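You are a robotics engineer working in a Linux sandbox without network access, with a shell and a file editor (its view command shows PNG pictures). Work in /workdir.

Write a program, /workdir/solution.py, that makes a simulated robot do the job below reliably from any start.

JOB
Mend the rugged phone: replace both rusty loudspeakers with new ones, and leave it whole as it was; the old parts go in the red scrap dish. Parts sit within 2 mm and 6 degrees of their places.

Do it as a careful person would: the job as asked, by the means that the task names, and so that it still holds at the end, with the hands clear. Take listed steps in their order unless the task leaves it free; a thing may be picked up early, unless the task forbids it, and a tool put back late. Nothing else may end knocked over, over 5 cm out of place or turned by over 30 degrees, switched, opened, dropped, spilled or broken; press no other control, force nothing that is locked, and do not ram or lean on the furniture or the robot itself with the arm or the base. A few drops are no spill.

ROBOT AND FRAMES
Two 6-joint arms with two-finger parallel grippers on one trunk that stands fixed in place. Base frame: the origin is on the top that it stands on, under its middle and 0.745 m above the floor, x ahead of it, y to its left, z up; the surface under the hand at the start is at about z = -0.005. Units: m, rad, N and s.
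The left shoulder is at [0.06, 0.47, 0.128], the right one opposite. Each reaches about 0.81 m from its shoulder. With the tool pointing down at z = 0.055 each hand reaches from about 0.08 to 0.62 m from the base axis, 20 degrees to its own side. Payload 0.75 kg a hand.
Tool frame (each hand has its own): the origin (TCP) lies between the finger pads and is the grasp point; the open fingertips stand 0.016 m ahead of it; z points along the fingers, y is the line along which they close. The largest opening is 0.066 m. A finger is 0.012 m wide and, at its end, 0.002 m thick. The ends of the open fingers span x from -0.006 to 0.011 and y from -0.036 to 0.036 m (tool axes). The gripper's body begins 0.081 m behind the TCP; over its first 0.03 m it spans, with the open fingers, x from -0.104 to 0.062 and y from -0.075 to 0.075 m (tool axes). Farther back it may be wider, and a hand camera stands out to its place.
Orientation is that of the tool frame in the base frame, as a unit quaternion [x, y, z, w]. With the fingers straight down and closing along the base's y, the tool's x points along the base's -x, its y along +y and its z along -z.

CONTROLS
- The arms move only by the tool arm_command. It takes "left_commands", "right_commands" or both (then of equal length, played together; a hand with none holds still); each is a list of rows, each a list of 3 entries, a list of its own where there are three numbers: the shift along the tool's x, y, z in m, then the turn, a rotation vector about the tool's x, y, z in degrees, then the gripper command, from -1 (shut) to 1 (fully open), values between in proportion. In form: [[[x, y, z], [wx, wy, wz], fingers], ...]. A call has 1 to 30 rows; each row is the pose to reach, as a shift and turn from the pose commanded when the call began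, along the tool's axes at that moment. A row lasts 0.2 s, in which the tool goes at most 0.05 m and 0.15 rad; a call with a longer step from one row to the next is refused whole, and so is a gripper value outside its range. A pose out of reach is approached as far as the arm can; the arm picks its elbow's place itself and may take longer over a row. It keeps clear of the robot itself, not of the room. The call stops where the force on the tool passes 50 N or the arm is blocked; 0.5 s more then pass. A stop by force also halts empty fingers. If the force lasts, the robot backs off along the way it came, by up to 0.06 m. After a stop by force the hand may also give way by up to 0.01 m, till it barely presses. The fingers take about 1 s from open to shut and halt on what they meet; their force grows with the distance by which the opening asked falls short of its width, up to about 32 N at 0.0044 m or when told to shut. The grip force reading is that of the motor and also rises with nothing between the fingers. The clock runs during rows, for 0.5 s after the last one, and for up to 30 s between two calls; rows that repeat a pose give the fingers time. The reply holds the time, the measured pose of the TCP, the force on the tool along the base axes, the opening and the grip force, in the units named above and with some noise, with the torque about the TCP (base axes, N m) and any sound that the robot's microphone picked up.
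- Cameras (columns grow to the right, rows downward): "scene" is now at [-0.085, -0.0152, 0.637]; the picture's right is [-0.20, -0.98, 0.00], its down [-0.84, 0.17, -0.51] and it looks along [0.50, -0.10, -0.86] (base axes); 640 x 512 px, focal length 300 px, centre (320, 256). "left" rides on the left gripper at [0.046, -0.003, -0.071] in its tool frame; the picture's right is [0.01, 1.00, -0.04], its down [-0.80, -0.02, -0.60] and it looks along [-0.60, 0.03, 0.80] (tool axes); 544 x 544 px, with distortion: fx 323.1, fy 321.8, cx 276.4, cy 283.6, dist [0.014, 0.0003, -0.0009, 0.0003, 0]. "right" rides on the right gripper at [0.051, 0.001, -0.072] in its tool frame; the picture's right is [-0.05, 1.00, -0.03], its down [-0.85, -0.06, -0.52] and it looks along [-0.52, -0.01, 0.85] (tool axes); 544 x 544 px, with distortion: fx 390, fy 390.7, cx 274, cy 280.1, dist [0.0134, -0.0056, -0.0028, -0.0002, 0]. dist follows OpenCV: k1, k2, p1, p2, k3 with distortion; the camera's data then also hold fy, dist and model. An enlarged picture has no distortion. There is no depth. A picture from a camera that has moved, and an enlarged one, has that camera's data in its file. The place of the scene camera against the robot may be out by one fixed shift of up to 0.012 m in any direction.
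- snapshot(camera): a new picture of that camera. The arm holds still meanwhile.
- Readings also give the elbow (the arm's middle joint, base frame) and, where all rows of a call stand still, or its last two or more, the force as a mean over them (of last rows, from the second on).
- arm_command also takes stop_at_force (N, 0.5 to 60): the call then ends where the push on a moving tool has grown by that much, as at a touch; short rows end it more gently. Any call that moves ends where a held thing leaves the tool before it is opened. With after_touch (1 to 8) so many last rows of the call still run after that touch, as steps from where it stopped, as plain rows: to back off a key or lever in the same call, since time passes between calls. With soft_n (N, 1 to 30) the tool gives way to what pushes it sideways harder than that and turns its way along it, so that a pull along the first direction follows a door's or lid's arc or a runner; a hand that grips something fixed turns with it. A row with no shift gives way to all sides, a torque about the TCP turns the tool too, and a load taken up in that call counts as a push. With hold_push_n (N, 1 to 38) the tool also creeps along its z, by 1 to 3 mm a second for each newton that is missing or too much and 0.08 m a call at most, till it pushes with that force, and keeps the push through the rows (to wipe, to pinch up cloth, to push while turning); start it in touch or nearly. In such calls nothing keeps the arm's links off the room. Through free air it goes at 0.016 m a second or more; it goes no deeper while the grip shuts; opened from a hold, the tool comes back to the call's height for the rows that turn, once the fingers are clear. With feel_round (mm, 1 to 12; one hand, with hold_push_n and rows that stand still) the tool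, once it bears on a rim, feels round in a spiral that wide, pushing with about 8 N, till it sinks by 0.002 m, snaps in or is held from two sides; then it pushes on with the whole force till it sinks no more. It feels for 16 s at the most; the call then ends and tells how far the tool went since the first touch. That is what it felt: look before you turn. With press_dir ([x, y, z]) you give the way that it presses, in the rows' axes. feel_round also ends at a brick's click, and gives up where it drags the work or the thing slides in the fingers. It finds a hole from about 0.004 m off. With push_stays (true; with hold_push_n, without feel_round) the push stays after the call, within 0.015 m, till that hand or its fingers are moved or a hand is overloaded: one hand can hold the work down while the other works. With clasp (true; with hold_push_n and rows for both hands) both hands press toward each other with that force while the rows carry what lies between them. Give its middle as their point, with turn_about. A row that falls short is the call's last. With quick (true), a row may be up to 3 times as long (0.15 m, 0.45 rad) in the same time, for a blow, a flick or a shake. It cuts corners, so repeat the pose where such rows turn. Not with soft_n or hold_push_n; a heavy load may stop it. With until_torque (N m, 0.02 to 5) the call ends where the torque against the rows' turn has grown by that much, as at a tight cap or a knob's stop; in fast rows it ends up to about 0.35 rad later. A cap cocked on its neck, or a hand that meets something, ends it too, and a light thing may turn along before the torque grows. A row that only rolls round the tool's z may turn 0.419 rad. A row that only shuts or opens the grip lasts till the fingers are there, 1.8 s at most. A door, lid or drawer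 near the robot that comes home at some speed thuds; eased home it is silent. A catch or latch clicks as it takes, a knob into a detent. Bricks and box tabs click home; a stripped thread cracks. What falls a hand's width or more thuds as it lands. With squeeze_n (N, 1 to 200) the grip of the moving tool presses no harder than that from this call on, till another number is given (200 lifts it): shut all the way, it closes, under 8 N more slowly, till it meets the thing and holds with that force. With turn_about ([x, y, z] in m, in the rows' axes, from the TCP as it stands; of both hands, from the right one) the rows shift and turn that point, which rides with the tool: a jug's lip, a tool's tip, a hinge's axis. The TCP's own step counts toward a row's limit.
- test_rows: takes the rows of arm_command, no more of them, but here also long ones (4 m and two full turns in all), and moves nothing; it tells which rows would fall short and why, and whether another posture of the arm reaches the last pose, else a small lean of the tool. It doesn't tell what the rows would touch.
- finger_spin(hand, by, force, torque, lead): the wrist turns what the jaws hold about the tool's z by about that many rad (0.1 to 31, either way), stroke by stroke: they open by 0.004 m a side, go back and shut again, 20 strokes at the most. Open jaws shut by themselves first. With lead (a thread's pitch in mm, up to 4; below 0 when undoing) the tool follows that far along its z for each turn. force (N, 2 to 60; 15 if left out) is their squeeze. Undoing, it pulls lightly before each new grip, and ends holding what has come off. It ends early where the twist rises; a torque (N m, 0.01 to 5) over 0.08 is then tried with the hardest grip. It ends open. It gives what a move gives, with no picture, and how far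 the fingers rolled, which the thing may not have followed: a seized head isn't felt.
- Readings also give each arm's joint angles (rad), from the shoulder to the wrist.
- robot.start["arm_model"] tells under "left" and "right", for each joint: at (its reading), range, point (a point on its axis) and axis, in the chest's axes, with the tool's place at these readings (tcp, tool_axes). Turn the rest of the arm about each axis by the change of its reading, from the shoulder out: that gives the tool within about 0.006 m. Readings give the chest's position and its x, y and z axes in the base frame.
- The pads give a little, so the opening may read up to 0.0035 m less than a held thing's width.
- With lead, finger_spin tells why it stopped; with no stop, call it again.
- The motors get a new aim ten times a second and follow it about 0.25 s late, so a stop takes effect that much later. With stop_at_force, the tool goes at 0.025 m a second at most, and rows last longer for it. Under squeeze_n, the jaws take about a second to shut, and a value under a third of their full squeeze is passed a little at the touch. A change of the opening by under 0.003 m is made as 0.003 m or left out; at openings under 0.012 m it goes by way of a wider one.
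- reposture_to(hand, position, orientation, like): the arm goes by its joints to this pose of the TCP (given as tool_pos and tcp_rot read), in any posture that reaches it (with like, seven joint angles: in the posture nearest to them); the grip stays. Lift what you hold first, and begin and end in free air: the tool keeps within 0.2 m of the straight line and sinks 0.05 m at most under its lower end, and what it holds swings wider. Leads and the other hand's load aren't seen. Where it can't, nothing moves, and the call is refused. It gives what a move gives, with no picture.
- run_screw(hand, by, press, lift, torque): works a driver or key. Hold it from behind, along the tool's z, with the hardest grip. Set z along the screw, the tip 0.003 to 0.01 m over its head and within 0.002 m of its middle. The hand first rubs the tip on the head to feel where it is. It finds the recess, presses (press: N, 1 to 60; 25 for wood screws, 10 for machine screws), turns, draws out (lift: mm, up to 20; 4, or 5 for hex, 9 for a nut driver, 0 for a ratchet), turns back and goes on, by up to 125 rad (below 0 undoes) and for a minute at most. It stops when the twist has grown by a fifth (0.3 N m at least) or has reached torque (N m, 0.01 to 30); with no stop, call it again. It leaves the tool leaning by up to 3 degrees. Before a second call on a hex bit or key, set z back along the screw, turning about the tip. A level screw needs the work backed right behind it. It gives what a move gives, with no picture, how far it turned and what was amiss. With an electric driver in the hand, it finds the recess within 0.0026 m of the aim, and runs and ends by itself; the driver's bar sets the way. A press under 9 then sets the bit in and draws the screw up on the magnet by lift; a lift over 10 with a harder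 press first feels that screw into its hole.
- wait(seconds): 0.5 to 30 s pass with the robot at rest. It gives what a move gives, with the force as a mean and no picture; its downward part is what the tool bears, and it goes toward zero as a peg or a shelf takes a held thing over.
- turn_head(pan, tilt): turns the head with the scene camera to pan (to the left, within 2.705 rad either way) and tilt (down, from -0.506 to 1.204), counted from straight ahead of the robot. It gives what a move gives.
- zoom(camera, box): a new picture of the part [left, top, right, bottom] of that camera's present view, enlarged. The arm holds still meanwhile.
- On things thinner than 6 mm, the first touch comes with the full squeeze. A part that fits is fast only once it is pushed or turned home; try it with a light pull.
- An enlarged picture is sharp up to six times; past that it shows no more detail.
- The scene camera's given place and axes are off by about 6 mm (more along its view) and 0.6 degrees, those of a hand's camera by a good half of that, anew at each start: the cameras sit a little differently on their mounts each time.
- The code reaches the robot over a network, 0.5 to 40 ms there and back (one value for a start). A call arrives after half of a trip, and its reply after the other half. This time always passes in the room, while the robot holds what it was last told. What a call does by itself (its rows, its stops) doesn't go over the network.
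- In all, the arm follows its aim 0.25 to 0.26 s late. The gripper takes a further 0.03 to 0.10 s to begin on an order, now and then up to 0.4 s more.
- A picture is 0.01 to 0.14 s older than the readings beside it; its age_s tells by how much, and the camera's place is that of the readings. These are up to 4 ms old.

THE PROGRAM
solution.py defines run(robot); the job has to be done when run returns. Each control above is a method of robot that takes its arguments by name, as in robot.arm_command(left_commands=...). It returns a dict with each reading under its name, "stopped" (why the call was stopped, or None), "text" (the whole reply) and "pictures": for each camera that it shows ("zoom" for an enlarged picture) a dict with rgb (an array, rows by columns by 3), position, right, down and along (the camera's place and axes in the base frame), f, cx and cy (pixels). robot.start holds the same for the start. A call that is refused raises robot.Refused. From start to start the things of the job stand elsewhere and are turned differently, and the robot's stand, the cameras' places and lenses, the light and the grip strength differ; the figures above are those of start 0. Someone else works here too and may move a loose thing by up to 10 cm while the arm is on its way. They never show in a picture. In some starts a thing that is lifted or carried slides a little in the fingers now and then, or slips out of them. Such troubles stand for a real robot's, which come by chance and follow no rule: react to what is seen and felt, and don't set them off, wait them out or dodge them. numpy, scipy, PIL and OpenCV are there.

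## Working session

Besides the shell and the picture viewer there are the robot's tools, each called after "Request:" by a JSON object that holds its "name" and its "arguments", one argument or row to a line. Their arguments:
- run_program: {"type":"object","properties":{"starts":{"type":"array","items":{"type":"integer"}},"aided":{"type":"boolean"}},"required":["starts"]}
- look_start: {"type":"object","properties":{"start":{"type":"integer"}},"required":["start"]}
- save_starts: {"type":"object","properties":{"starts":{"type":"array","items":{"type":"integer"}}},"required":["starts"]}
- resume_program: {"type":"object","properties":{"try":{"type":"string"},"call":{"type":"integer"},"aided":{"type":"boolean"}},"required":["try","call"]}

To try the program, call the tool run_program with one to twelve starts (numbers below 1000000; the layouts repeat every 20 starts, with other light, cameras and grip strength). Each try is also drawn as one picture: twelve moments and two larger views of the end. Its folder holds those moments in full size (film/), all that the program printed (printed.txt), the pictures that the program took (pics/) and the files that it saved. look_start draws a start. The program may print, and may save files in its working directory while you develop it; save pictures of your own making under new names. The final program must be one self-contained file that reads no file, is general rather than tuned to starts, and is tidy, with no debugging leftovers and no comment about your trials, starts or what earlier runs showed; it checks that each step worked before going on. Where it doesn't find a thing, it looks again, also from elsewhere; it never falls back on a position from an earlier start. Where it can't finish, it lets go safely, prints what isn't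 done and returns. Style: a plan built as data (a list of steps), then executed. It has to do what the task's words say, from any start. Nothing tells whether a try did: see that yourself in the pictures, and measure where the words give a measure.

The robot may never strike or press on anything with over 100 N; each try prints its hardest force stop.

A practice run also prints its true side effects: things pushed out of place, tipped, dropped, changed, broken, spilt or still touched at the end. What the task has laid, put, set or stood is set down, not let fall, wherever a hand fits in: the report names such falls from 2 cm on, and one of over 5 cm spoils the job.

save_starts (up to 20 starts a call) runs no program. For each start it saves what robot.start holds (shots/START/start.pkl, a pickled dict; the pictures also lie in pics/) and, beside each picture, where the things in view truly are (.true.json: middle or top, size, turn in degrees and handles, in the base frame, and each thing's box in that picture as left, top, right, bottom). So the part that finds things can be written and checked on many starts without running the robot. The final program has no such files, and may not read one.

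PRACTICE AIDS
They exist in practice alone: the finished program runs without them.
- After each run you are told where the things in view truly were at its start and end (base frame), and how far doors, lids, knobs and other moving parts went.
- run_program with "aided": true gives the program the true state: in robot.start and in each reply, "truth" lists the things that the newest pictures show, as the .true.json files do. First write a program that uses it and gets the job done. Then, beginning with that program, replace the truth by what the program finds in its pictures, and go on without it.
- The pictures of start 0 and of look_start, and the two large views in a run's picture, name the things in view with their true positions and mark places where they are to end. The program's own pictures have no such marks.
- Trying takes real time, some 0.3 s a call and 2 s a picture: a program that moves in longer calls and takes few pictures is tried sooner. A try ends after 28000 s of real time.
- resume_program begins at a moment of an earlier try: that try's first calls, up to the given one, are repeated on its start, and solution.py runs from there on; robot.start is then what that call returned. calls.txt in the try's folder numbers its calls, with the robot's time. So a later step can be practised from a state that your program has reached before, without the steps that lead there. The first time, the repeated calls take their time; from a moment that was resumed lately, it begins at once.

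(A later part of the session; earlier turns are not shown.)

```bash
cd /workdir && cat src/a_head* src/b_vision* src/c_shapes*
```

```text
"""Replace both rusty loudspeakers of the rugged phone.

The scene camera finds the things; the hand cameras then measure each thing
against the fingertips, because the arms' own readings are off by millimetres.
A part that no single arm can carry all the way is laid down where the other
arm can take it.  Poses are 4x4 matrices in metres; the shapes, and places on
them, are given in millimetres at nominal size, and their angles in degrees.
"""
from collections import namedtuple
from copy import copy
from itertools import product

import cv2
import numpy as np
from scipy.spatial.transform import Rotation


class Setback(Exception):
    """Something was not as expected; the step may be tried again."""


# ------------------------------------------------------------------ geometry

MM = 1e-3
UP = np.array([0.0, 0.0, 1.0])


def pose(rotation=np.eye(3), position=(0, 0, 0)):
    matrix = np.eye(4)
    matrix[:3, :3], matrix[:3, 3] = rotation, position
    return matrix


def inverse(T):
    return pose(T[:3, :3].T, -T[:3, :3].T @ T[:3, 3])


def apply(T, points):
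    return np.asarray(points, float) @ T[:3, :3].T + T[:3, 3]


def turn(vector):
    return cv2.Rodrigues(np.asarray(vector, float))[0]


def turn_vector(rotation):
    return Rotation.from_matrix(rotation).as_rotvec()


def nudge(x=0, y=0, z=0, about_x=0, about_y=0, about_z=0):
    """The pose for a shift in millimetres and a rotation vector in degrees."""
    return pose(turn(np.radians([about_x, about_y, about_z])), np.array([x, y, z]) * MM)


def difference(A, B):
    """The nudge that leads from pose A to pose B."""
    D = inverse(A) @ B
    return np.r_[D[:3, 3] / MM, np.degrees(turn_vector(D[:3, :3]))]


def raised(T, millimetres):
    return nudge(z=millimetres) @ T


def levelled(T):
    return pose(turn(UP * np.arctan2(T[1, 0], T[0, 0])), T[:3, 3])


def distance(A, B):
    """The level distance between two poses."""
    return np.linalg.norm(A[:2, 3] - B[:2, 3])


def stance(heading=0, lean=0, roll=0):
    """Fingers down, closing across the heading, the wrist leaning back from it."""
    return nudge(about_z=heading) @ nudge(about_y=180 - lean) @ nudge(about_z=roll)


# -------------------------------------------------------------------- vision
# An edge is a row of a point, its tangent, its outward direction and a key:
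# the mix of red, green and blue that is greater inside the edge than outside.

DARK, LIGHT = (-1, -1, -1), (1, 1, 1)
RED, GREEN, BLUE, YELLOW = (2, -1, -1), (-2, 1, 1), (-1.5, 0, 1), (1, 1, -2)
WARM, BROWN, NOT_RED, NOT_BLUE = (1, 0, -1), (0, 1, -1), (-1, 0, 0), (0, 0, -1)
SIDES = np.array([(1, 0, 0), (0, 1, 0), (-1, 0, 0), (0, -1, 0)])
LEVEL, ASLANT = [(0, 0, 0)], 42 * SIDES  # the ways in which a thing may be tilted
SURE = 0.7  # the share of agreeing edges from which a thing counts as seen
WIDE, NARROW = (14, 10, 7, 5, 3, 2, 2), (5, 4, 3, 2, 2)  # pixels searched in the rounds of a fit


def straight(start, end, outward, key, count):
    """Edges spread along a straight line, short of its ends."""
    start, along = np.array(start, float), np.subtract(end, start)
    points = start + (np.arange(count)[:, None] + 0.8) / (count + 0.6) * along
    return np.c_[points, np.tile(np.r_[along / np.linalg.norm(along), outward, key], (count, 1))]


def rustiness(image):
    """A grey picture that is light where this one is rust brown, whether lit or shaded."""
    red, yellow = -np.diff(np.log(image + 10)).transpose(2, 0, 1)
    brown = np.min([1.3 * red - 0.3 * yellow, yellow, 0.77 - red], axis=0)
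    return np.dstack([cv2.GaussianBlur(np.clip(600 * brown - 40, 0, 100), (0, 0), 0.7)] * 3)


class View:
    """A picture with its camera; poses given to it are in the camera's frame."""

    def __init__(self, picture):
        self.image = cv2.GaussianBlur(np.asarray(picture["rgb"], np.float32), (0, 0), 0.7)
        axes = np.column_stack([picture["right"], picture["down"], picture["along"]])
        self.pose = pose(turn(turn_vector(axes)), picture["position"])
        self.focal = np.array([picture["f"], picture.get("fy", picture["f"])])
        self.centre = np.array([picture["cx"], picture["cy"]]) - 0.5
        self.distortion = picture.get("dist", np.zeros(5))
        self.clear = np.zeros(self.image.shape[:2], np.uint8)
        self.clear[4:-4, 4:-4] = 1

    def filtered(self, change):
        view = copy(self)
        view.image = change(self.image)
        return view

    def project(self, points):
        depth = np.maximum(points[..., 2], MM)
        x, y = points[..., 0] / depth, points[..., 1] / depth
        k1, k2, p1, p2, k3 = self.distortion
        r2 = np.minimum(x * x + y * y, 2.5)
        gain = 1 + r2 * (k1 + r2 * (k2 + r2 * k3))
        bent = [x * gain + 2 * p1 * x * y + p2 * (r2 + 2 * x * x),
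                y * gain + 2 * p2 * x * y + p1 * (r2 + 2 * y * y)]
        return np.stack(bent, -1) * self.focal + self.centre

    def sample(self, pixels):
        return cv2.remap(self.image, pixels.astype(np.float32), None, cv2.INTER_LINEAR,
                         borderMode=cv2.BORDER_REPLICATE)

    def shows(self, pixels):
        index = np.clip(pixels + 0.5, 0, np.array(self.clear.shape[::-1]) - 1).astype(int)
        return self.clear[index[..., 1], index[..., 0]] > 0

    def hide(self, corners):
        """Leave out what a convex body covers; its corners are in the base frame."""
        pixels = self.project(apply(inverse(self.pose), corners))
        hull = cv2.convexHull(np.round(pixels).astype(np.int32))
        cv2.fillConvexPoly(self.clear, hull, 0)
        cv2.polylines(self.clear, [hull], True, 0, 7)

    def plan(self, T, half, cell):
        """The plane z = 0 of T as seen from above, and where the picture shows it."""
        x, y = np.meshgrid(*(np.arange(-n, n + 1) * cell for n in half))
        pixels = self.project(apply(T, np.stack([x, y, 0 * x], -1)))
        return self.sample(pixels), self.shows(pixels)

    def trace(self, T, edges, reach):
        """For each edge: its pixel, its normal, how far off it is found, and its contrast."""
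        pixels, ahead, outside = (self.project(apply(T, edges[:, :3] + 1e-4 * step))
                                  for step in (0, edges[:, 3:6], edges[:, 6:9]))
        along = (ahead - pixels) / (np.linalg.norm(ahead - pixels, axis=1)[:, None] + 1e-12)
        normal = along[:, ::-1] * [1, -1]
        normal *= np.where((normal * (outside - pixels)).sum(1) < 0, -1, 1)[:, None]
        steps = np.arange(-reach - 2, reach + 2.1, 0.5)
        probe = pixels[:, None] + steps[:, None] * normal[:, None]
        colours = sum(self.sample(probe + side * along[:, None]) for side in (-1.2, 0, 1.2)) / 3
        keys = edges[:, 9:] / np.linalg.norm(edges[:, 9:], axis=1)[:, None]
        profile = (colours * keys[:, None]).sum(-1)
        fall, steps = profile[:, :-4] - profile[:, 4:], steps[3:-3]
        before, middle, after = fall[:, :-2], fall[:, 1:-1], fall[:, 2:]
        peaks = np.where((middle >= before) & (middle > after), middle, 0)
        best = np.arange(len(edges)), (peaks * np.exp(-0.5 * (steps / reach) ** 2)).argmax(1)
        bend = np.minimum(before[best] - 2 * middle[best] + after[best], -1e-6)
        offset = steps[best[1]] + np.clip(0.25 * (before[best] - after[best]) / bend, -0.5, 0.5)
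        return pixels, normal, offset, peaks[best] * self.shows(pixels)

    def fit(self, guess, edges_at, doubt, reaches, least=0.5):
        """Refine a pose on the edges in the picture; also give the share of them that agree.

        The doubt tells how far the guess may be off, as a nudge.  Hidden edges do not
        count against the fit as long as the least share of all edges shows.
        """
        T, trust = guess, 1 / np.square(doubt)
        for reach in reaches:
            edges = edges_at(T, reach < 3)
            pixels, normal, offset, contrast = self.trace(T, edges, reach)
            slopes = np.array([((self.project(apply(T @ nudge(*step), edges[:, :3])) - pixels)
                                * normal).sum(1) / 0.01 for step in 0.01 * np.eye(6)]).T
            change, drift, found = np.zeros(6), difference(guess, T), contrast > 4
            for width in np.geomspace(reach, max(reach / 6, 0.4), 8):
                weighted = slopes.T * found / (1 + ((slopes @ change - offset) / width) ** 2)
                change = np.linalg.solve(weighted @ slopes + np.diag(trust),
                                         weighted @ offset - trust * drift)
            T = T @ nudge(*change)
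        return T, np.mean([self.agreement(T, edges_at(T, fine), least) for fine in (False, True)])

    def agreement(self, T, edges, least):
        """The share of the edges that are found; those across a thing weigh as much as those along it."""
        pixels, _, offset, contrast = self.trace(T, edges, 2)
        shown, across = self.shows(pixels), np.abs(edges[:, 6]) > 0.7
        weights = 1 / (8 + np.where(across, shown[across].sum(), shown[~across].sum()))
        share = (weights @ ((contrast > 4) & (np.abs(offset) < 1.2)) + 1e-9) / (weights @ shown + 1e-9)
        return share * min(1, (shown.sum() + 1e-9) / (least * len(edges) + 1e-9))

    def painted(self, points, colour):
        """The share of some points that have about this colour."""
        tint = np.log((self.sample(self.project(points)[None])[0] + 20) / np.add(colour, 20))
        return np.mean((np.ptp(tint, axis=1) < 0.3) & (np.abs(tint.mean(1) + 0.4) < 0.6))

    def spot(self, guess, shape, scale, span, headings, tilts=LEVEL, count=1):
        """Match a shape's likeness round a guess; give its poses at the best places."""
        cell, matches = shape.cell * scale * MM, []
        top, room = nudge(z=shape.height * scale), int(span / cell)
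        for heading, tilt in product(headings, tilts):
            T, tilt = guess @ nudge(about_z=heading), nudge(0, 0, 0, *tilt)
            likeness = shape.likeness(inverse(T)[:3, 3] / (scale * MM), tilt)
            rim = np.array(likeness.shape[1::-1]) // 2
            plan, shown = self.plan(T @ top, rim + room, cell)
            if not shown.any():
                continue
            plan[~shown] = plan[shown].mean(0)
            plan = cv2.GaussianBlur(plan, (0, 0), 0.8)
            plan[::2] += 4  # faint stripes keep blank areas from matching
            scores = cv2.matchTemplate(plan @ shape.mix, likeness @ shape.mix, cv2.TM_CCOEFF_NORMED)
            if count > 1:
                scores *= cv2.blur(np.float32(shown), 2 * rim)[rim[1]:-rim[1], rim[0]:-rim[0]]
            for _ in range(count):
                _, score, _, place = cv2.minMaxLoc(scores)
                shift = nudge(*np.subtract(place, room) * cell / MM)
                matches.append((score, T @ shift @ top @ tilt @ inverse(top)))
                cv2.circle(scores, place, int(shape.half[0] / shape.cell), -1, -1)
        best = []
        for score, T in sorted(matches, key=lambda match: -match[0]):
            if score > 0.2 and all(np.hypot(*difference(T, other)[:2]) > shape.half[0] for other in best):
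                best.append(T)
        return best[:count]


class Face(namedtuple("Face", "x y z length width radius colour key wall chamfer near fine wraps density",
                      defaults=(None, 0, 0, "foot", False, False, 1))):
    """A level rectangle with round corners; with a wall it is the top of a block.

    near: which edge stands out on a wall that faces the camera ("foot", "crease" or None).
    fine: it repeats closely, so it only serves to sharpen a fit.
    wraps: it goes on round the corner at its +x side, and has no edge there.
    density: how closely its edges are probed.
    """

    def rim(self):
        """The edges all round the face, in millimetres."""
        centre, inner = np.array(self[:3], float), np.array([self.length, self.width, 0]) / 2
        inner[:2] -= self.radius
        key, edges = self.key or DARK, []
        for out in SIDES[int(self.wraps):]:
            along = np.cross(UP, out)
            middle, half = centre + out * (inner + self.radius), along * inner
            count = max(1, int(self.density * np.linalg.norm(half) ** 0.7))
            edges.append(straight(middle - half, middle + half, out, key, count))
            for angle in np.radians([20, 70] if self.radius > 2 else []):
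                ray = out * np.cos(angle) + along * np.sin(angle)
                edges.append([np.r_[centre + (out + along) * inner + self.radius * ray,
                                    np.cross(UP, ray), ray, key]])
        return np.vstack(edges)

    def corners(self):
        return np.array([(self.x + i * self.length / 2, self.y + j * self.width / 2, self.z - drop)
                         for i, j, drop in product((-1, 1), (-1, 1), (0, self.wall))])

    def covers(self, points, eye):
        """Which of the points this block hides from the eye."""
        hidden = np.zeros(len(points), bool)
        for z in (self.z, self.z - self.wall / 2):
            share = (z - points[:, 2:]) / (eye[2] - points[:, 2:])
            crossing = np.abs((points + share * (eye - points))[:, :2] - (self.x, self.y))
            hidden |= ((crossing < (self.length / 2 + 0.5, self.width / 2 + 0.5)).all(1)
                       & (points[:, 2] < z - 2))
        return hidden


class Shape:
    """A thing as faces from the bottom up, with its origin in the middle of its foot."""

    def __init__(self, faces, size, cell, least=0.7, tilt=13, margin=3, grey=1, plain=False,
                 filter=np.asarray):
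        self.faces, self.rims = faces, [face.rim() for face in faces]
        self.least = least  # the share of its edges that must show
        self.tilt = tilt  # the doubt in its tilt, in degrees for each centimetre of doubt in its place
        self.plain = plain  # it is known only by its outline and its colour
        self.filter = filter  # makes it stand out in a picture
        self.cell, self.margin = cell, margin  # of its likeness, in millimetres and in cells
        self.mix = np.float32(faces[0].key if plain else np.eye(3) - (1 - grey) / 3)  # colours to match
        self.half, self.height = np.array(size[:2]) / 2, size[2]
        self.block = Face(0, 0, size[2], size[0], size[1], 0, None, wall=size[2]).corners()

    def edges(self, T, scale, fine):
        """The edges that show when the thing stands at T before the camera, in metres."""
        eye, parts = inverse(T)[:3, 3] / (scale * MM), []
        for face, rim in zip(self.faces, self.rims):
            if face.key is None or (face.fine and not fine):
                continue
            profile = ((face.chamfer, 0), (0, face.chamfer), (0, face.wall))
            points = np.array([rim[:, :3] - inset * rim[:, 6:9] - drop * UP for inset, drop in profile])
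            sight = np.arctan2(((points - eye) * rim[:, 6:9]).sum(-1), eye[2] - points[..., 2])
            facing = sight.argmax(0) == 2
            crease, shown = facing & (face.near == "crease"), ~facing | (face.near is not None)
            points = np.where(crease[:, None], points[:2].mean(0), points[sight.argmax(0), range(len(rim))])
            for block in self.faces:
                if block.wall and block is not face:
                    shown &= ~block.covers(points, eye)
            keys = np.where(crease[:, None], LIGHT, face.key)
            parts.append(np.c_[points * scale * MM, rim[:, 3:9], keys][shown])
        return np.vstack(parts)

    def likeness(self, eye, tilt):
        """A small painting of the thing, as the eye sees it in the plane of its top."""
        half, fine = (self.half / self.cell - 0.5).astype(int) + self.margin, 4
        canvas = np.full((*(2 * half[::-1] + 1) * fine, 3), (100, 115, 135), np.uint8)
        for face in self.faces:
            rays = apply(tilt, face.corners() - self.height * UP) + self.height * UP - eye
            flat = eye[:2] + rays[:, :2] * (self.height - eye[2]) / rays[:, 2:]
            cells = ((flat / self.cell + half + 0.5) * fine).astype(np.int32)
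            cv2.fillConvexPoly(canvas, cv2.convexHull(cells), face.colour)
        small = cv2.resize(canvas, None, fx=1 / fine, fy=1 / fine, interpolation=cv2.INTER_AREA)
        return cv2.GaussianBlur(small.astype(np.float32), (0, 0), 0.9)


# -------------------------------------------------------------------- shapes

BLACK, STEEL, SILVER = (45, 45, 48), (125, 125, 130), (160, 160, 165)
ORANGE, RUST = (205, 105, 35), (100, 66, 38)
SEAT_Z, JAW_X, JAW_Z = 24.5, 70.8, 23.4  # on the phone, from the middle of its holder's foot


def speaker_faces(body, body_key, grille, grille_key, pad, pad_key, slot_key):
    slots = [Face(-3, y, 8.2, 7.5, 1, 0, BLACK, slot_key, fine=True) for y in range(-10, 11, 2)]
    pads = [Face(7.2, y, 8.05, 5.7, 7.1, 0, pad, pad_key, wraps=True, density=3) for y in (-6, 6)]
    return [Face(0, 0, 8, 19.9, 29.9, 2.5, body, body_key, 7.5, 0.25, near=None),
            Face(-3, 0, 8.2, 10, 24.1, 0, grille, grille_key, density=2)] + pads + slots


def toppled(colour, key, **options):
    """The shapes of a loudspeaker on its back and on its side."""
    return [Shape([Face(0, 0, size[2], *size[:2], radius, colour, key, size[2], 0.5, density=2)],
                  size, 1.3, tilt=tilt, plain=True, **options)
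            for size, radius, tilt in (((20, 30, 8), 2.5, 4), ((8, 30, 20), 0, 0.1))]


HOLDER = [Face(0, 0, 11.5, 176.3, 84.3, 6.8, STEEL, WARM, 12, 1, near="crease"),
          *(Face(x, 0, JAW_Z, 13.6, 39.5, 0, (45, 85, 165), BLUE, 11.6, 0.7, density=2)
            for x in (-JAW_X, JAW_X)),
          Face(83, 0, 26, 9, 16, 0, SILVER, None, 14)]
BODY = Face(0, 0, 24.8, 128, 58, 7.3, BLACK, DARK, 3, 1.1)
INSIDE = [Face(0, 0, SEAT_Z, 120, 50, 3.5, (110, 110, 112)),
          Face(46.7, 0, 25.5, 22.8, 44.5, 0, (40, 90, 55), (-2, 2, -1)),
          Face(40, 2.5, 28.7, 5.9, 30.9, 0, SILVER, LIGHT),
          Face(51, -5, 28.5, 9.9, 13.9, 0, SILVER, LIGHT),
          Face(50, 13, 31, 12, 12, 0, BLACK, None, 5),
          Face(-47, 0, 32.5, 20, 30, 0, (95, 80, 70), None, 8),
          Face(21, 0, 32.5, 20, 30, 0, (95, 80, 70), None, 8),
          Face(-13, 0, 31.85, 38, 38, 2, SILVER, None, 7.5),
          Face(-13, 15, 31.85, 38.4, 3.8, 0, (220, 175, 30), YELLOW),
          Face(-13, -3, 31.85, 29.9, 21.9, 0, (65, 65, 68), DARK)]
BACK = [Face(0, 0, 12.1, 128.1, 57.9, 7.3, ORANGE, WARM, 12.4, 1.6),
        Face(50.1, 13, 12.1, 17.1, 17.1, 4.3, BLACK, NOT_RED)]
BARS = [Face(-53.2 + 4 * k, 0, 12.1, 1.8, 32.2, 0, (150, 75, 25), NOT_RED, fine=True) for k in range(6)]

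PHONE = Shape(HOLDER + [BODY] + INSIDE, (176, 84, 30), 2.0, least=0.1, tilt=0.3)
COVER = Shape(BACK + BARS, (128, 57.9, 12.1), 2.5, least=0.3, tilt=2)
NEW = Shape(speaker_faces(BLACK, DARK, (190, 190, 195), LIGHT, (200, 160, 70), YELLOW, DARK),
            (20, 30, 8), 1.3)
RUSTY = Shape(speaker_faces(RUST, BROWN, (108, 70, 42), None, (100, 190, 150), GREEN, NOT_RED),
              (20, 30, 8), 1.3, margin=0, grey=0.25)
DISH = Shape([Face(0, 0, 15, 96, 96, 9.5, (165, 50, 50), RED, 15)], (96, 96, 15), 2.5, least=0.35, tilt=0.6)
```

```bash
cd /workdir && cat src/d_things* src/e_arm*
```

```text
class Thing:
    """What is known of one thing of the job.  Its first shape is that of it lying face up."""

    def __init__(self, name, *shapes):
        self.name, self.shapes, self.shape, self.scale = name, shapes, shapes[0], 1.0
        self.small = shapes[0].half[0] < 20
        self.pose = None  # as last measured, by whichever camera
        self.seen = None  # where the last search found it
        self.slopes = np.zeros(2)  # those of its x and y axes at that time
        self.level = 0.0  # its foot over the mat, in millimetres
        self.misses = []  # the failed tries to pick it up, each as an arm and a heading

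    def place(self, x=0, y=0, z=0, heading=0):
        """A place on the thing, in its own frame."""
        return nudge(*np.array([x, y, z]) * self.scale, about_z=heading)

    def grip(self, heading, lean, along=None):
        """Where the fingertips hold it.

        On a loudspeaker leaning ones keep forward, clear of the seat's brackets.
        The cover is held near its end, so that the hand camera sees past it.
        """
        x, z = (1.2 + lean / 12, self.shape.height / 2 + 0.8) if self.small else (-50, 4.5 + lean / 12)
        return self.place(heading=heading) @ self.place(x if along is None else along, 0, z) @ stance(0, lean)

    def width(self, heading):
        return 2 * self.shape.half[0 if heading % 180 else 1] * self.scale * MM

    def corners(self, T, share=1.0):
        return apply(T, self.shape.block * share * self.scale * MM)

    def gap(self, points):
        """By how many millimetres points lie outside its outline, as it was last seen."""
        return (np.abs(apply(inverse(self.seen), points)[..., :2]) / MM - self.shape.half * self.scale).max(-1)

    def fit(self, view, start, reaches, tilt):
        shape = self.shape
        T, agreement = view.fit(start, lambda T, fine: shape.edges(T, self.scale, fine),
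                                (10, 10, 15, tilt, tilt, 10), reaches, shape.least)
        if -T[:3, 2] @ T[:3, 3] < 0.3 * np.linalg.norm(T[:3, 3]):  # seen edge on, any line would do
            return T, 0
        return T, agreement * (self.likely(view, T) if shape.plain else 1)

    def likely(self, view, T):
        """How well a plain shape has its colour on top and all round, and an edge at each side."""
        shape, unit = self.shape, self.scale * MM
        edges, colour = shape.edges(T, self.scale, True), shape.faces[0].colour
        top = (np.outer(np.linspace(-0.7, 0.7, 9), (shape.half[0], 1, 0)) + shape.height * UP) * unit
        ring = 0.9 * edges[:, :3] + 0.1 * shape.height / 2 * UP * unit
        sides = [view.agreement(T, edges[edges[:, 6:9] @ out > 0.7], 0) for out in SIDES]
        return (view.painted(apply(T, top), colour) * min(1, 1.2 * view.painted(apply(T, ring), colour))
                * np.sqrt(min(sides)))

    def measure(self, view, guess, span, headings=(-8, -4, 0, 4, 8), effort=40):
        """Its best pose in a view within span (mm) of a guess, and the share of agreeing edges.

        A poor fit is slid along, tilted and shaken, as the thing may lie aslant or half hidden.
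        """
        view, guess = view.filtered(self.shape.filter), inverse(view.pose) @ guess
        starts = [guess]
        for position in np.outer((1, 0.93, 1.07), guess[:3, 3]):
            starts += view.spot(pose(guess[:3, :3], position), self.shape, self.scale, span * MM, headings)
        size, tilt = self.shapes[0].half[0], min(10, self.shape.tilt * span / 10)
        fits = [self.fit(view, start, reaches, tilt) for start in starts for reaches in (WIDE, NARROW)]
        sight, dice = guess[:3, 3] / np.linalg.norm(guess[:3, 3]), np.random.default_rng(0)

        def merit(fit):
            T, agreement = fit
            stray = np.linalg.norm(np.cross(T[:3, 3], sight)) / (span * MM)
            return agreement * (T[:3, 2] @ guess[:3, 2] > 0.55) - 0.1 * stray ** 2

        T, agreement = max(fits, key=merit)
        if 0.3 < agreement < 0.9:
            fits += [self.fit(view, T @ nudge(x), WIDE, tilt) for x in range(-span, span + 1, 5)]
        if agreement < 0.85 and self.small and not self.shape.plain:
            for slant in ASLANT:
                starts += view.spot(guess, self.shape, self.scale, span * MM, range(-30, 31, 10), [slant])
                fits.append(self.fit(view, starts[-1], WIDE, tilt))
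        for count in range(effort):
            T, agreement = max(fits, key=merit)
            if agreement > 0.95 - count / 100:
                break
            shake = dice.normal(size=6) * (size / 8, size / 8, 5, 1.5 * tilt, 1.5 * tilt, 80 / size)
            start = [T, guess, T, *starts][count % (len(starts) + 3)]
            fits.append(self.fit(view, start @ nudge(*shake), WIDE, tilt))
        T, agreement = max(fits, key=merit)
        return view.pose @ T, agreement

    def recognise(self, view, guess, span, headings, anyhow):
        """Like measure; a thing that may lie anyhow is tried in each of its shapes."""
        known, centre, results = self.shape, raised(guess, self.shape.height / 2), []
        for self.shape in self.shapes if anyhow else [self.shape]:
            T, agreement = self.measure(view, raised(centre, -self.shape.height / 2), span, headings)
            doubt = self.shape.plain * (0.2 if self.shape is known else 0.35)
            results.append((agreement * T[2, 2] - doubt, self.shape, T, agreement))
            if results[-1][0] > 0.8:
                break
        _, self.shape, T, agreement = max(results, key=lambda result: result[0])
        return T, agreement

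    def candidates(self, view, middle, radius, shape, tilts):
        """Its likely poses in a shape, turned any way, within so many millimetres of a pose."""
        for T in view.filtered(shape.filter).spot(inverse(view.pose) @ middle, shape, self.scale, radius * MM,
                                                  range(0, 180 if shape.plain else 360, 10), tilts, 3):
            self.shape = shape
            if self.measure(view, view.pose @ T, 8, effort=10)[1] > 0.45:
                yield view.pose @ T

    def postures(self):
        """The shapes and tilts in which to look for it, the likeliest first."""
        upright, *others = [(shape, LEVEL) for shape in self.shapes]
        return [upright, (self.shapes[0], ASLANT), *others] if self.small else [upright]


# ---------------------------------------------------------------------- arms

TIP = nudge(4, 0, 16)  # the middle between the fingertips, in the tool's frame
WRIST = (0, 0, -0.216)  # the wrist's centre, from the fingertips
ARM_LENGTH, OPEN = 0.606, 0.066
BEARING = 16  # newtons that tell of a touch, whatever the friction in the joints
SAG = np.array([0, 45, 18, 20, 45, 0]) * 1e-3  # rad per metre of level lever
STICKING = np.array([6.5, 0, 7.3, 2.5, 2, 3.7]) * 1e-3  # rad
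STICKING_LOADED = np.array([0, 25, 0, 0, 0, 0]) * 1e-3  # rad per metre of level lever
STIFFNESS = np.array([43, 265, 227, 78, 37, 10.4])  # N m per rad
FINGER = np.array([(5, 0, 0), (-5, 0, 0), (5, 1.5, 0), (17, 28.6, -60), (-25.5, 5.5, -60),
                   (-25.5, 40, -60)]) * MM  # its corners, from its tip


def open_finger_edges():
    y, edges = OPEN / 2 / MM, []
    for k in (-1, 1):
        edges += [straight((5.02, k * y, 0), (-5.02, k * y, 0), (0, -k, 0), DARK, 10),
                  straight((-5.02, k * y, 0), (-11.18, k * (y + 1.64), -18), (0, -k, 0), DARK, 10),
                  straight((5.02, k * (y + 1.47), 0), (8.6, k * (y + 9.59), -18), (1, 0, 0), DARK, 10)]
    return np.vstack(edges) * np.r_[[MM] * 3, [1] * 9]


class Link:
    """Passes calls to the robot; keeps the newest readings and what was heard."""

    def __init__(self, robot):
        self.robot, self.readings, self.heard = robot, robot.start, ""

    def call(self, control, **arguments):
        try:
            reply = getattr(self.robot, control)(**arguments)
        except self.robot.Refused as refusal:
            raise Setback(f"{control} was refused: {refusal}")
        if "left_tool_pos" in reply:
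            self.readings = reply
        self.heard += "".join(line for line in reply["text"].splitlines() if line.startswith("heard"))
        return reply


class Chain:
    """The kinematics of one arm, up to its fingertips."""

    def __init__(self, model, chest):
        self.used = np.linalg.norm(model["axis"], axis=1) > 0.5
        self.zero, self.limits, axes, points = (np.array(model[key], float)[self.used]
                                                for key in ("at", "range", "axis", "point"))
        self.axes, self.points = axes / np.linalg.norm(axes, axis=1)[:, None], points + chest
        self.end = pose(turn(turn_vector(np.transpose(model["tool_axes"]))),
                        np.add(model["tcp"], chest)) @ TIP
        self.shoulder = np.r_[self.points[0, :2], self.points[1, 2]]

    def forward(self, joints):
        """The pose of the fingertips and its Jacobian."""
        T, axes, points = np.eye(4), [], []
        for axis, point, angle in zip(self.axes, self.points, joints - self.zero):
            axes.append(T[:3, :3] @ axis)
            points.append(apply(T, point))
            rotation = turn(axis * angle)
            T = T @ pose(rotation, point - rotation @ point)
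        T = T @ self.end
        return T, np.hstack([np.cross(axes, T[:3, 3] - points), axes]).T

    def solve(self, goal, joints):
        for _ in range(40):
            T, jacobian = self.forward(joints)
            error = np.r_[goal[:3, 3] - T[:3, 3], turn_vector(goal[:3, :3] @ T[:3, :3].T)]
            if np.abs(error).max() < 1e-6:
                break
            step = np.linalg.solve(jacobian.T @ jacobian + 1e-6 * np.eye(6), jacobian.T @ error)
            joints = joints + step / max(1, np.abs(step).max() / 0.4)
        return joints

    def slack(self, joints):
        """How far each joint sags below its command, and how far it trails it by friction."""
        levers = self.forward(joints)[1][2]
        return SAG * levers, STICKING + STICKING_LOADED * np.abs(levers)

    def order(self, joints, direction=0):
        """The command that takes the joints to these angles when they turn this way."""
        sag, sticking = self.slack(joints)
        return joints + sag + sticking * np.clip(direction, -1, 1)

    def twist(self, T):
        """How far the hand is turned out of the arm's plane, in rad."""
        out = apply(T, WRIST) - self.shoulder
        return np.angle(complex(*out[:2]) / complex(*-T[:2, 0]))

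    def posture(self, T):
        """The joints for a pose, with the elbow up and the wrist not wound round."""
        out = apply(T, WRIST) - self.shoulder
        start = apply(self.end, WRIST) - self.shoulder
        swing = np.angle(complex(*out[:2]) / complex(*start[:2])) * self.axes[0, 2]
        joints = np.array([self.zero[0] + swing, 0.2, 1.6, 0, 1.3, 0])
        now, jacobian = self.forward(joints)
        joints[5] = (self.twist(now) - self.twist(T)) * np.sign(jacobian[5, 5])
        joints = self.solve(T, joints)
        if (np.abs(difference(self.forward(joints)[0], T)).max() > 1
                or (joints < self.limits[:, 0]).any() or (joints > self.limits[:, 1]).any()):
            raise Setback("a pose is out of reach")
        return joints

    def strain(self, T):
        """How awkward it is to work at a pose and just above it."""
        out = apply(T, WRIST) - self.shoulder
        stretch, twist = np.linalg.norm(out + 0.04 * UP), abs(np.degrees(self.twist(T)))
        if not 0.2 < stretch < 0.58 or twist > 158:
            return np.inf
        level = np.hypot(*out[:2])
        slope = np.arctan2(out[2], level) - np.arccos(np.linalg.norm(out) / ARM_LENGTH)
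        bend = T[:3, 2] @ np.r_[np.sin(slope) * out[:2] / level, -np.cos(slope)]
        if bend < 0.4:  # a nearly straight wrist cannot be steered
            return np.inf
        return (twist / 110) ** 4 + (max(0, stretch - 0.545, 0.27 - stretch) / 0.02) ** 2 + 5 * (1 + T[2, 2])


class Arm:
    """One arm with its hand and camera.  Its poses are those of the fingertips, as read."""

    def __init__(self, link, side):
        self.link, self.side = link, side
        self.chain = Chain(link.readings["arm_model"][side], link.readings["chest position"])
        self.home = nudge(260, self.chain.shoulder[1] / MM, 110) @ stance()
        self.aim = self.chain.forward(self.chain.order(self.joints()))[0]  # the commanded pose
        self.opening = OPEN
        self.mount = None  # the fingertips in the camera's frame
        self.load = None  # the held thing
        self.grip, self.hold = None, None  # the fingertips in its frame, as meant and as measured
        self.mat, self.slant = 0.0, np.eye(3)  # the mat's height and tilt as this arm reads them

    def read(self, name):
        return np.array(self.link.readings[f"{self.side}_{name}"])

    def joints(self):
        """The joint angles, sharpened by the finer reading of the tool's position."""
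        joints = self.read("joint angles")[self.chain.used]
        T, jacobian = self.chain.forward(joints)
        return joints + np.linalg.pinv(jacobian[:3]) @ (self.read("tool_pos") - apply(T, -TIP[:3, 3]))

    def tip(self):
        return self.chain.forward(self.joints())[0]

    def command(self, rows):
        reply = self.link.call("arm_command", **{f"{self.side}_commands": [
            [list(row[:3] * MM), list(row[3:]), 2 * self.opening / OPEN - 1] for row in rows]})
        self.aim = self.aim @ inverse(TIP) @ nudge(*rows[-1]) @ TIP
        if reply["stopped"]:
            self.aim = self.tip()
            raise Setback(reply["stopped"])

    def send(self, path):
        """Command the poses of a list of joint angles."""
        poses, last = [], self.aim
        for T in (self.chain.forward(joints)[0] for joints in path):
            step = difference(last, T)
            parts = 1 + int(max(np.linalg.norm(step[:3]) / 42, np.linalg.norm(step[3:]) / 7.5))
            poses += [last @ nudge(*step * (k + 1) / parts) for k in range(parts)]
            last = T
        grain = np.r_[[0.1] * 3, [np.degrees(1e-3)] * 3]
        for first in range(0, len(poses), 22):
            self.command([np.round(difference(self.aim @ inverse(TIP), T @ inverse(TIP)) / grain) * grain
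                          for T in poses[first:first + 22]])

    def learn(self, before):
        """Judge the commanded pose anew from where a free move has ended; give the correction."""
        joints = self.joints()
        command, (sag, sticking) = self.chain.solve(self.aim, joints), self.chain.slack(joints)
        ahead, moved = command - joints - sag, joints - before
        friction = np.where(np.abs(moved) > 1e-3, np.sign(moved) * sticking,
                            np.clip(ahead, -0.8 * sticking, 0.8 * sticking))
        aim = self.chain.forward(command - np.repeat([0.5, 0.25], 3) * (ahead - friction))[0]
        correction, self.aim = aim @ inverse(self.aim), aim
        return correction

    def move(self, goal, step=30):
        """Take the fingertips along a straight line, step millimetres a row."""
        start, first, last = self.tip(), self.joints(), self.chain.posture(goal)
        count = 1 + int(max(np.linalg.norm(difference(start, goal)[:3]) / step,
                            np.abs(last - first).max() / 0.11))
        way = [first]
        for share in np.arange(1, count + 1) / count:
            joints = first + share * (last - first)
            for _ in range(5):
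                T, jacobian = self.chain.forward(joints)
                joints[:3] += np.linalg.solve(jacobian[:3, :3], (start + share * (goal - start) - T)[:3, 3])
            way.append(joints)
        path = [self.chain.order(joints, change / 3e-3 * count)
                for joints, change in zip(way[1:], np.diff(way, axis=0))]
        self.send(path + path[-1:])
        self.learn(first if np.abs(last - first).max() < 0.2 else way[-2])

    def settle(self, goal, within, height):
        """Creep up to a pose, to within so many millimetres across and in height.

        The wrist, which sticks least, makes the small corrections.
        """
        learnt = np.eye(4)
        for _ in range(12):
            joints = self.joints()
            T, jacobian = self.chain.forward(joints)
            shift, rotation = (goal - T)[:3, 3], turn_vector(goal[:3, :3] @ T[:3, :3].T)
            shift[2] *= abs(shift[2]) > height * MM
            coarse = shift[2] or np.linalg.norm(shift) > 3 * MM or np.hypot(*rotation[:2]) > 0.025
            if not coarse and np.linalg.norm(shift) < within * MM and abs(rotation[2]) < 0.014 * within:
                return True
            if self.read("ft_force")[2] > BEARING:
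                break
            change = np.linalg.solve(jacobian, np.r_[shift, rotation]) * bool(coarse)
            change[:3] *= np.abs(change[:3]) > (2e-3, 6e-4, 1.5e-3)
            wanted = np.r_[shift, rotation] - jacobian[:, :3] @ change[:3]
            change[3:] = np.linalg.solve(jacobian[[0, 1, 5], 3:], wanted[[0, 1, 5]])
            self.send([self.chain.order(joints + 0.8 * change, change / np.repeat([1e-4, 2e-3], 3))])
            learnt = self.learn(joints) @ learnt
        self.aim = inverse(learnt) @ self.aim
        return False

    def lower(self, depth, step=2.0):
        """Go down in small steps until the hand or its load bears on something."""
        start, joints = self.tip(), self.joints()
        heights = [start[2, 3]]
        for drop in np.arange(step, depth, step):
            goal = self.chain.solve(raised(start, -drop), joints)
            self.send([self.chain.order(goal, (goal - joints) / 5e-4)])
            joints, force = goal, self.read("ft_force")[2]
            heights.append(self.tip()[2, 3])
            stalled = len(heights) > 3 and heights[-3] - heights[-1] < step * MM
            if force > BEARING or (stalled and force > 6):
                return
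        raise Setback("nothing was felt under the hand")

    def strained(self, joints, force):
        """The command that makes the hand, held at these joints, exert a force."""
        jacobian = self.chain.forward(joints)[1]
        change = np.linalg.solve(jacobian, np.r_[force, 0, 0, 0])
        return self.chain.order(joints, change / 0.2) + jacobian[:3].T @ force / STIFFNESS

    def press(self, newtons, until=lambda: False):
        """Press down ever harder, up to a force, or until something happens and then a little more."""
        joints = self.joints()
        for force in np.arange(6, newtons + 20, 4):
            if until():
                return self.send([self.strained(joints, -min(force + 10, 50) * UP)] * 4)
            if self.read("ft_force")[2] > newtons:
                break
            self.send([self.strained(joints, -force * UP)] * 2)

    def rock(self, newtons, until):
        """Press down while pushing to each side in turn, which centres a jammed fit."""
        joints, axes = self.joints(), levelled(self.tip())[:3, :3]
        for side in SIDES[[0, 2, 1, 3]]:
            if not until():
                self.send([self.strained(joints, newtons * (0.35 * axes @ side - UP))] * 2)

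    def slide(self, goal):
        """Bearing down lightly, push ever harder toward a pose until the hand has nearly got there."""
        joints, start = self.joints(), self.tip()
        way = (goal - start)[:3, 3] * (1, 1, 0) / distance(goal, start)
        for force in np.arange(1, 7):
            self.send([self.strained(joints, force * way - 3 * UP)] * 2)
            shift = (self.tip() - start)[:3, 3]
            if shift @ way > 0.7 * distance(goal, start) or shift[2] < -1.5 * MM:
                break

    def relax(self):
        self.send([self.chain.order(self.joints())] * 2)

    def fingers(self, opening):
        if opening != self.opening:
            self.opening = opening
            self.command([np.zeros(6)])

    def holds(self):
        return self.load is not None and self.read("width") > 0.004

    def holds_true(self):
        """Whether the load sits so in the hand that it can be put in its seat."""
        error = np.abs(difference(self.grip, self.hold))
        return (not self.load.shape.plain and abs(self.hold[1, 1]) > 0.9
                and (error < (4, 4, 2.5, 8, 14, 8)).all())

    def release(self, opening=OPEN):
        self.relax()
        self.load = None
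        self.fingers(opening)

    def rise(self, millimetres, step=6):
        self.move(raised(self.tip(), millimetres), step)

    def travel(self, goal, height=70):
        """Go to a pose, crossing at least so many millimetres over the mat."""
        missing = lambda T: max(0, height + (self.mat - T[2, 3]) / MM)
        for _ in range(3):
            if missing(self.tip()) > 3:
                self.rise(missing(self.tip()), 15)
        self.move(raised(goal, missing(goal)), 10 if self.load else 30)
        if missing(goal) > 3:
            self.move(goal, 15)

    def parked(self):
        return np.abs(difference(self.home, self.tip())).max() < 15

    def park(self):
        if not self.parked():
            self.travel(self.home)

    def snapshot(self):
        return View(self.link.call("snapshot", camera=self.side)["pictures"][self.side])

    def calibrate(self):
        """Find the open fingertips in the hand camera's picture; tell whether that worked."""
        view, edges = self.snapshot(), open_finger_edges()
        guess = inverse(view.pose) @ self.tip()
        fits = [view.fit(guess @ nudge(*shift), lambda T, fine: edges, (30, 30, 30, 0.35, 0.35, 0.35),
                         (20, 14, 9, 5, 3, 2, 2)) for shift in product((-7, 0, 7), (-7, 0, 7), (-4, 4))]
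        self.mount, agreement = max(fits, key=lambda fit: fit[1])
        return agreement > 0.85

    def look(self):
        """A view from the hand without its fingers and load; the load's seat is measured anew."""
        view, tip = self.snapshot(), self.tip()
        view.pose = tip @ inverse(self.mount)
        for side in (-1, 1):
            view.hide(apply(tip, (FINGER + (0, self.read("width") / 2, 0)) * (1, side, 1)))
        if self.load and not self.load.shape.plain:
            T, agreement = self.load.measure(view, tip @ inverse(self.hold), 8)
            if agreement < 0.55:
                raise Setback(f"the {self.load.name} does not sit well in the hand")
            self.hold = inverse(T) @ tip
        if self.load:
            view.hide(self.load.corners(tip @ inverse(self.hold)))
        return view

    def peer(self, T):
        """A view of the bench round a pose, from high over it."""
        out = complex(*(T[:3, 3] - self.chain.shoulder)[:2])
        foot = nudge(*self.chain.shoulder[:2] / MM, about_z=np.angle(out, deg=True))
        self.travel(foot @ nudge(np.clip(abs(out) / MM - 40, 220, 470), 0, 130) @ stance())
        view = self.look()
        self.park()
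        return view

    def locate(self, thing, view=None, widely=False):
        """Measure a thing with the hand camera, in this arm's readings."""
        span, headings = (35, range(-16, 17, 4)) if widely else (10, range(-8, 9, 4))
        toppled_before = thing.shape.plain
        T, agreement = thing.recognise(view or self.look(), thing.pose, span, headings, widely)
        if agreement < (0.4 if toppled_before and thing.shape.plain else SURE if thing.small else 0.6):
            thing.shape = thing.shapes[0]
            raise Setback(f"the {thing.name} is not where it was")
        thing.pose, self.mat = T, T[2, 3] - thing.level * MM
        if T[2, 2] > 0.99 and not thing.shape.plain:
            self.slant = T[:3, :3] @ levelled(T)[:3, :3].T

    def upright(self, T):
        """A level pose as this arm would read it."""
        return pose(self.slant @ levelled(T)[:3, :3], T[:3, 3])

    def onto(self, thing, place, above=0):
        """The fingertips over a place on a thing; they do not follow a small one that lies aslant."""
        base = self.upright(thing.pose) if thing.small else thing.pose
        return raised(pose((base @ place)[:3, :3], (thing.pose @ place)[:3, 3]), above)

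    def hover(self, thing, place, above=45, height=70):
        """Stand off from a place on a thing, with that place in view, and measure the thing."""
        thing.pose = self.upright(thing.seen)
        thing.pose[2, 3] = self.mat + thing.level * MM
        goal = thing.pose @ place
        back = goal @ nudge(12, 0, above / goal[2, 2])
        self.travel(pose(back[:3, :3], np.r_[back[:2, 3], goal[2, 3] + above * MM]), height)
        self.locate(thing, widely=True)

    def align(self, thing, place, within, above=0):
        """Bring the fingertips to a place on a thing, by eye; each new try allows more play."""
        self.move(self.onto(thing, place, above + 1), 6)
        for play in (0, 0.5, 1, 1.5):
            across, height = within + play, within + play / 3
            if not self.settle(self.onto(thing, place, above), 0.7 * across, 0.8 * height):
                self.relax()
                self.rise(3)
            self.locate(thing)
            error = np.abs(difference(self.onto(thing, place, above), self.tip()))
            if (error < (across, across, height, 4, 4, 4)).all():
                return
        raise Setback(f"the hand does not come to rest at the {thing.name}")

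    def grasp(self, thing, heading, lean, along=None):
        """Close the fingers on a thing, across a heading in its frame."""
        thing.misses.append((self, heading))
        self.fingers(OPEN)
        self.hover(thing, thing.grip(heading, lean, along))
        opening = min(OPEN, thing.width(heading) + 0.010)
        self.fingers(opening)
        self.move(self.onto(thing, thing.grip(heading, lean, along), 22), 15)
        self.locate(thing)
        self.grip, width = thing.grip(heading, lean, along), thing.width(heading)
        self.align(thing, self.grip, (opening - width) / MM / 4, thing.shape.height)
        self.align(thing, self.grip, 1)
        self.hold = inverse(thing.pose) @ self.tip()
        self.fingers(0)
        if not 0.92 * width - 0.002 < self.read("width") < 1.05 * width:
            self.fingers(opening)
            raise Setback(f"the fingers missed the {thing.name}")
        self.load, thing.misses = thing, []
```

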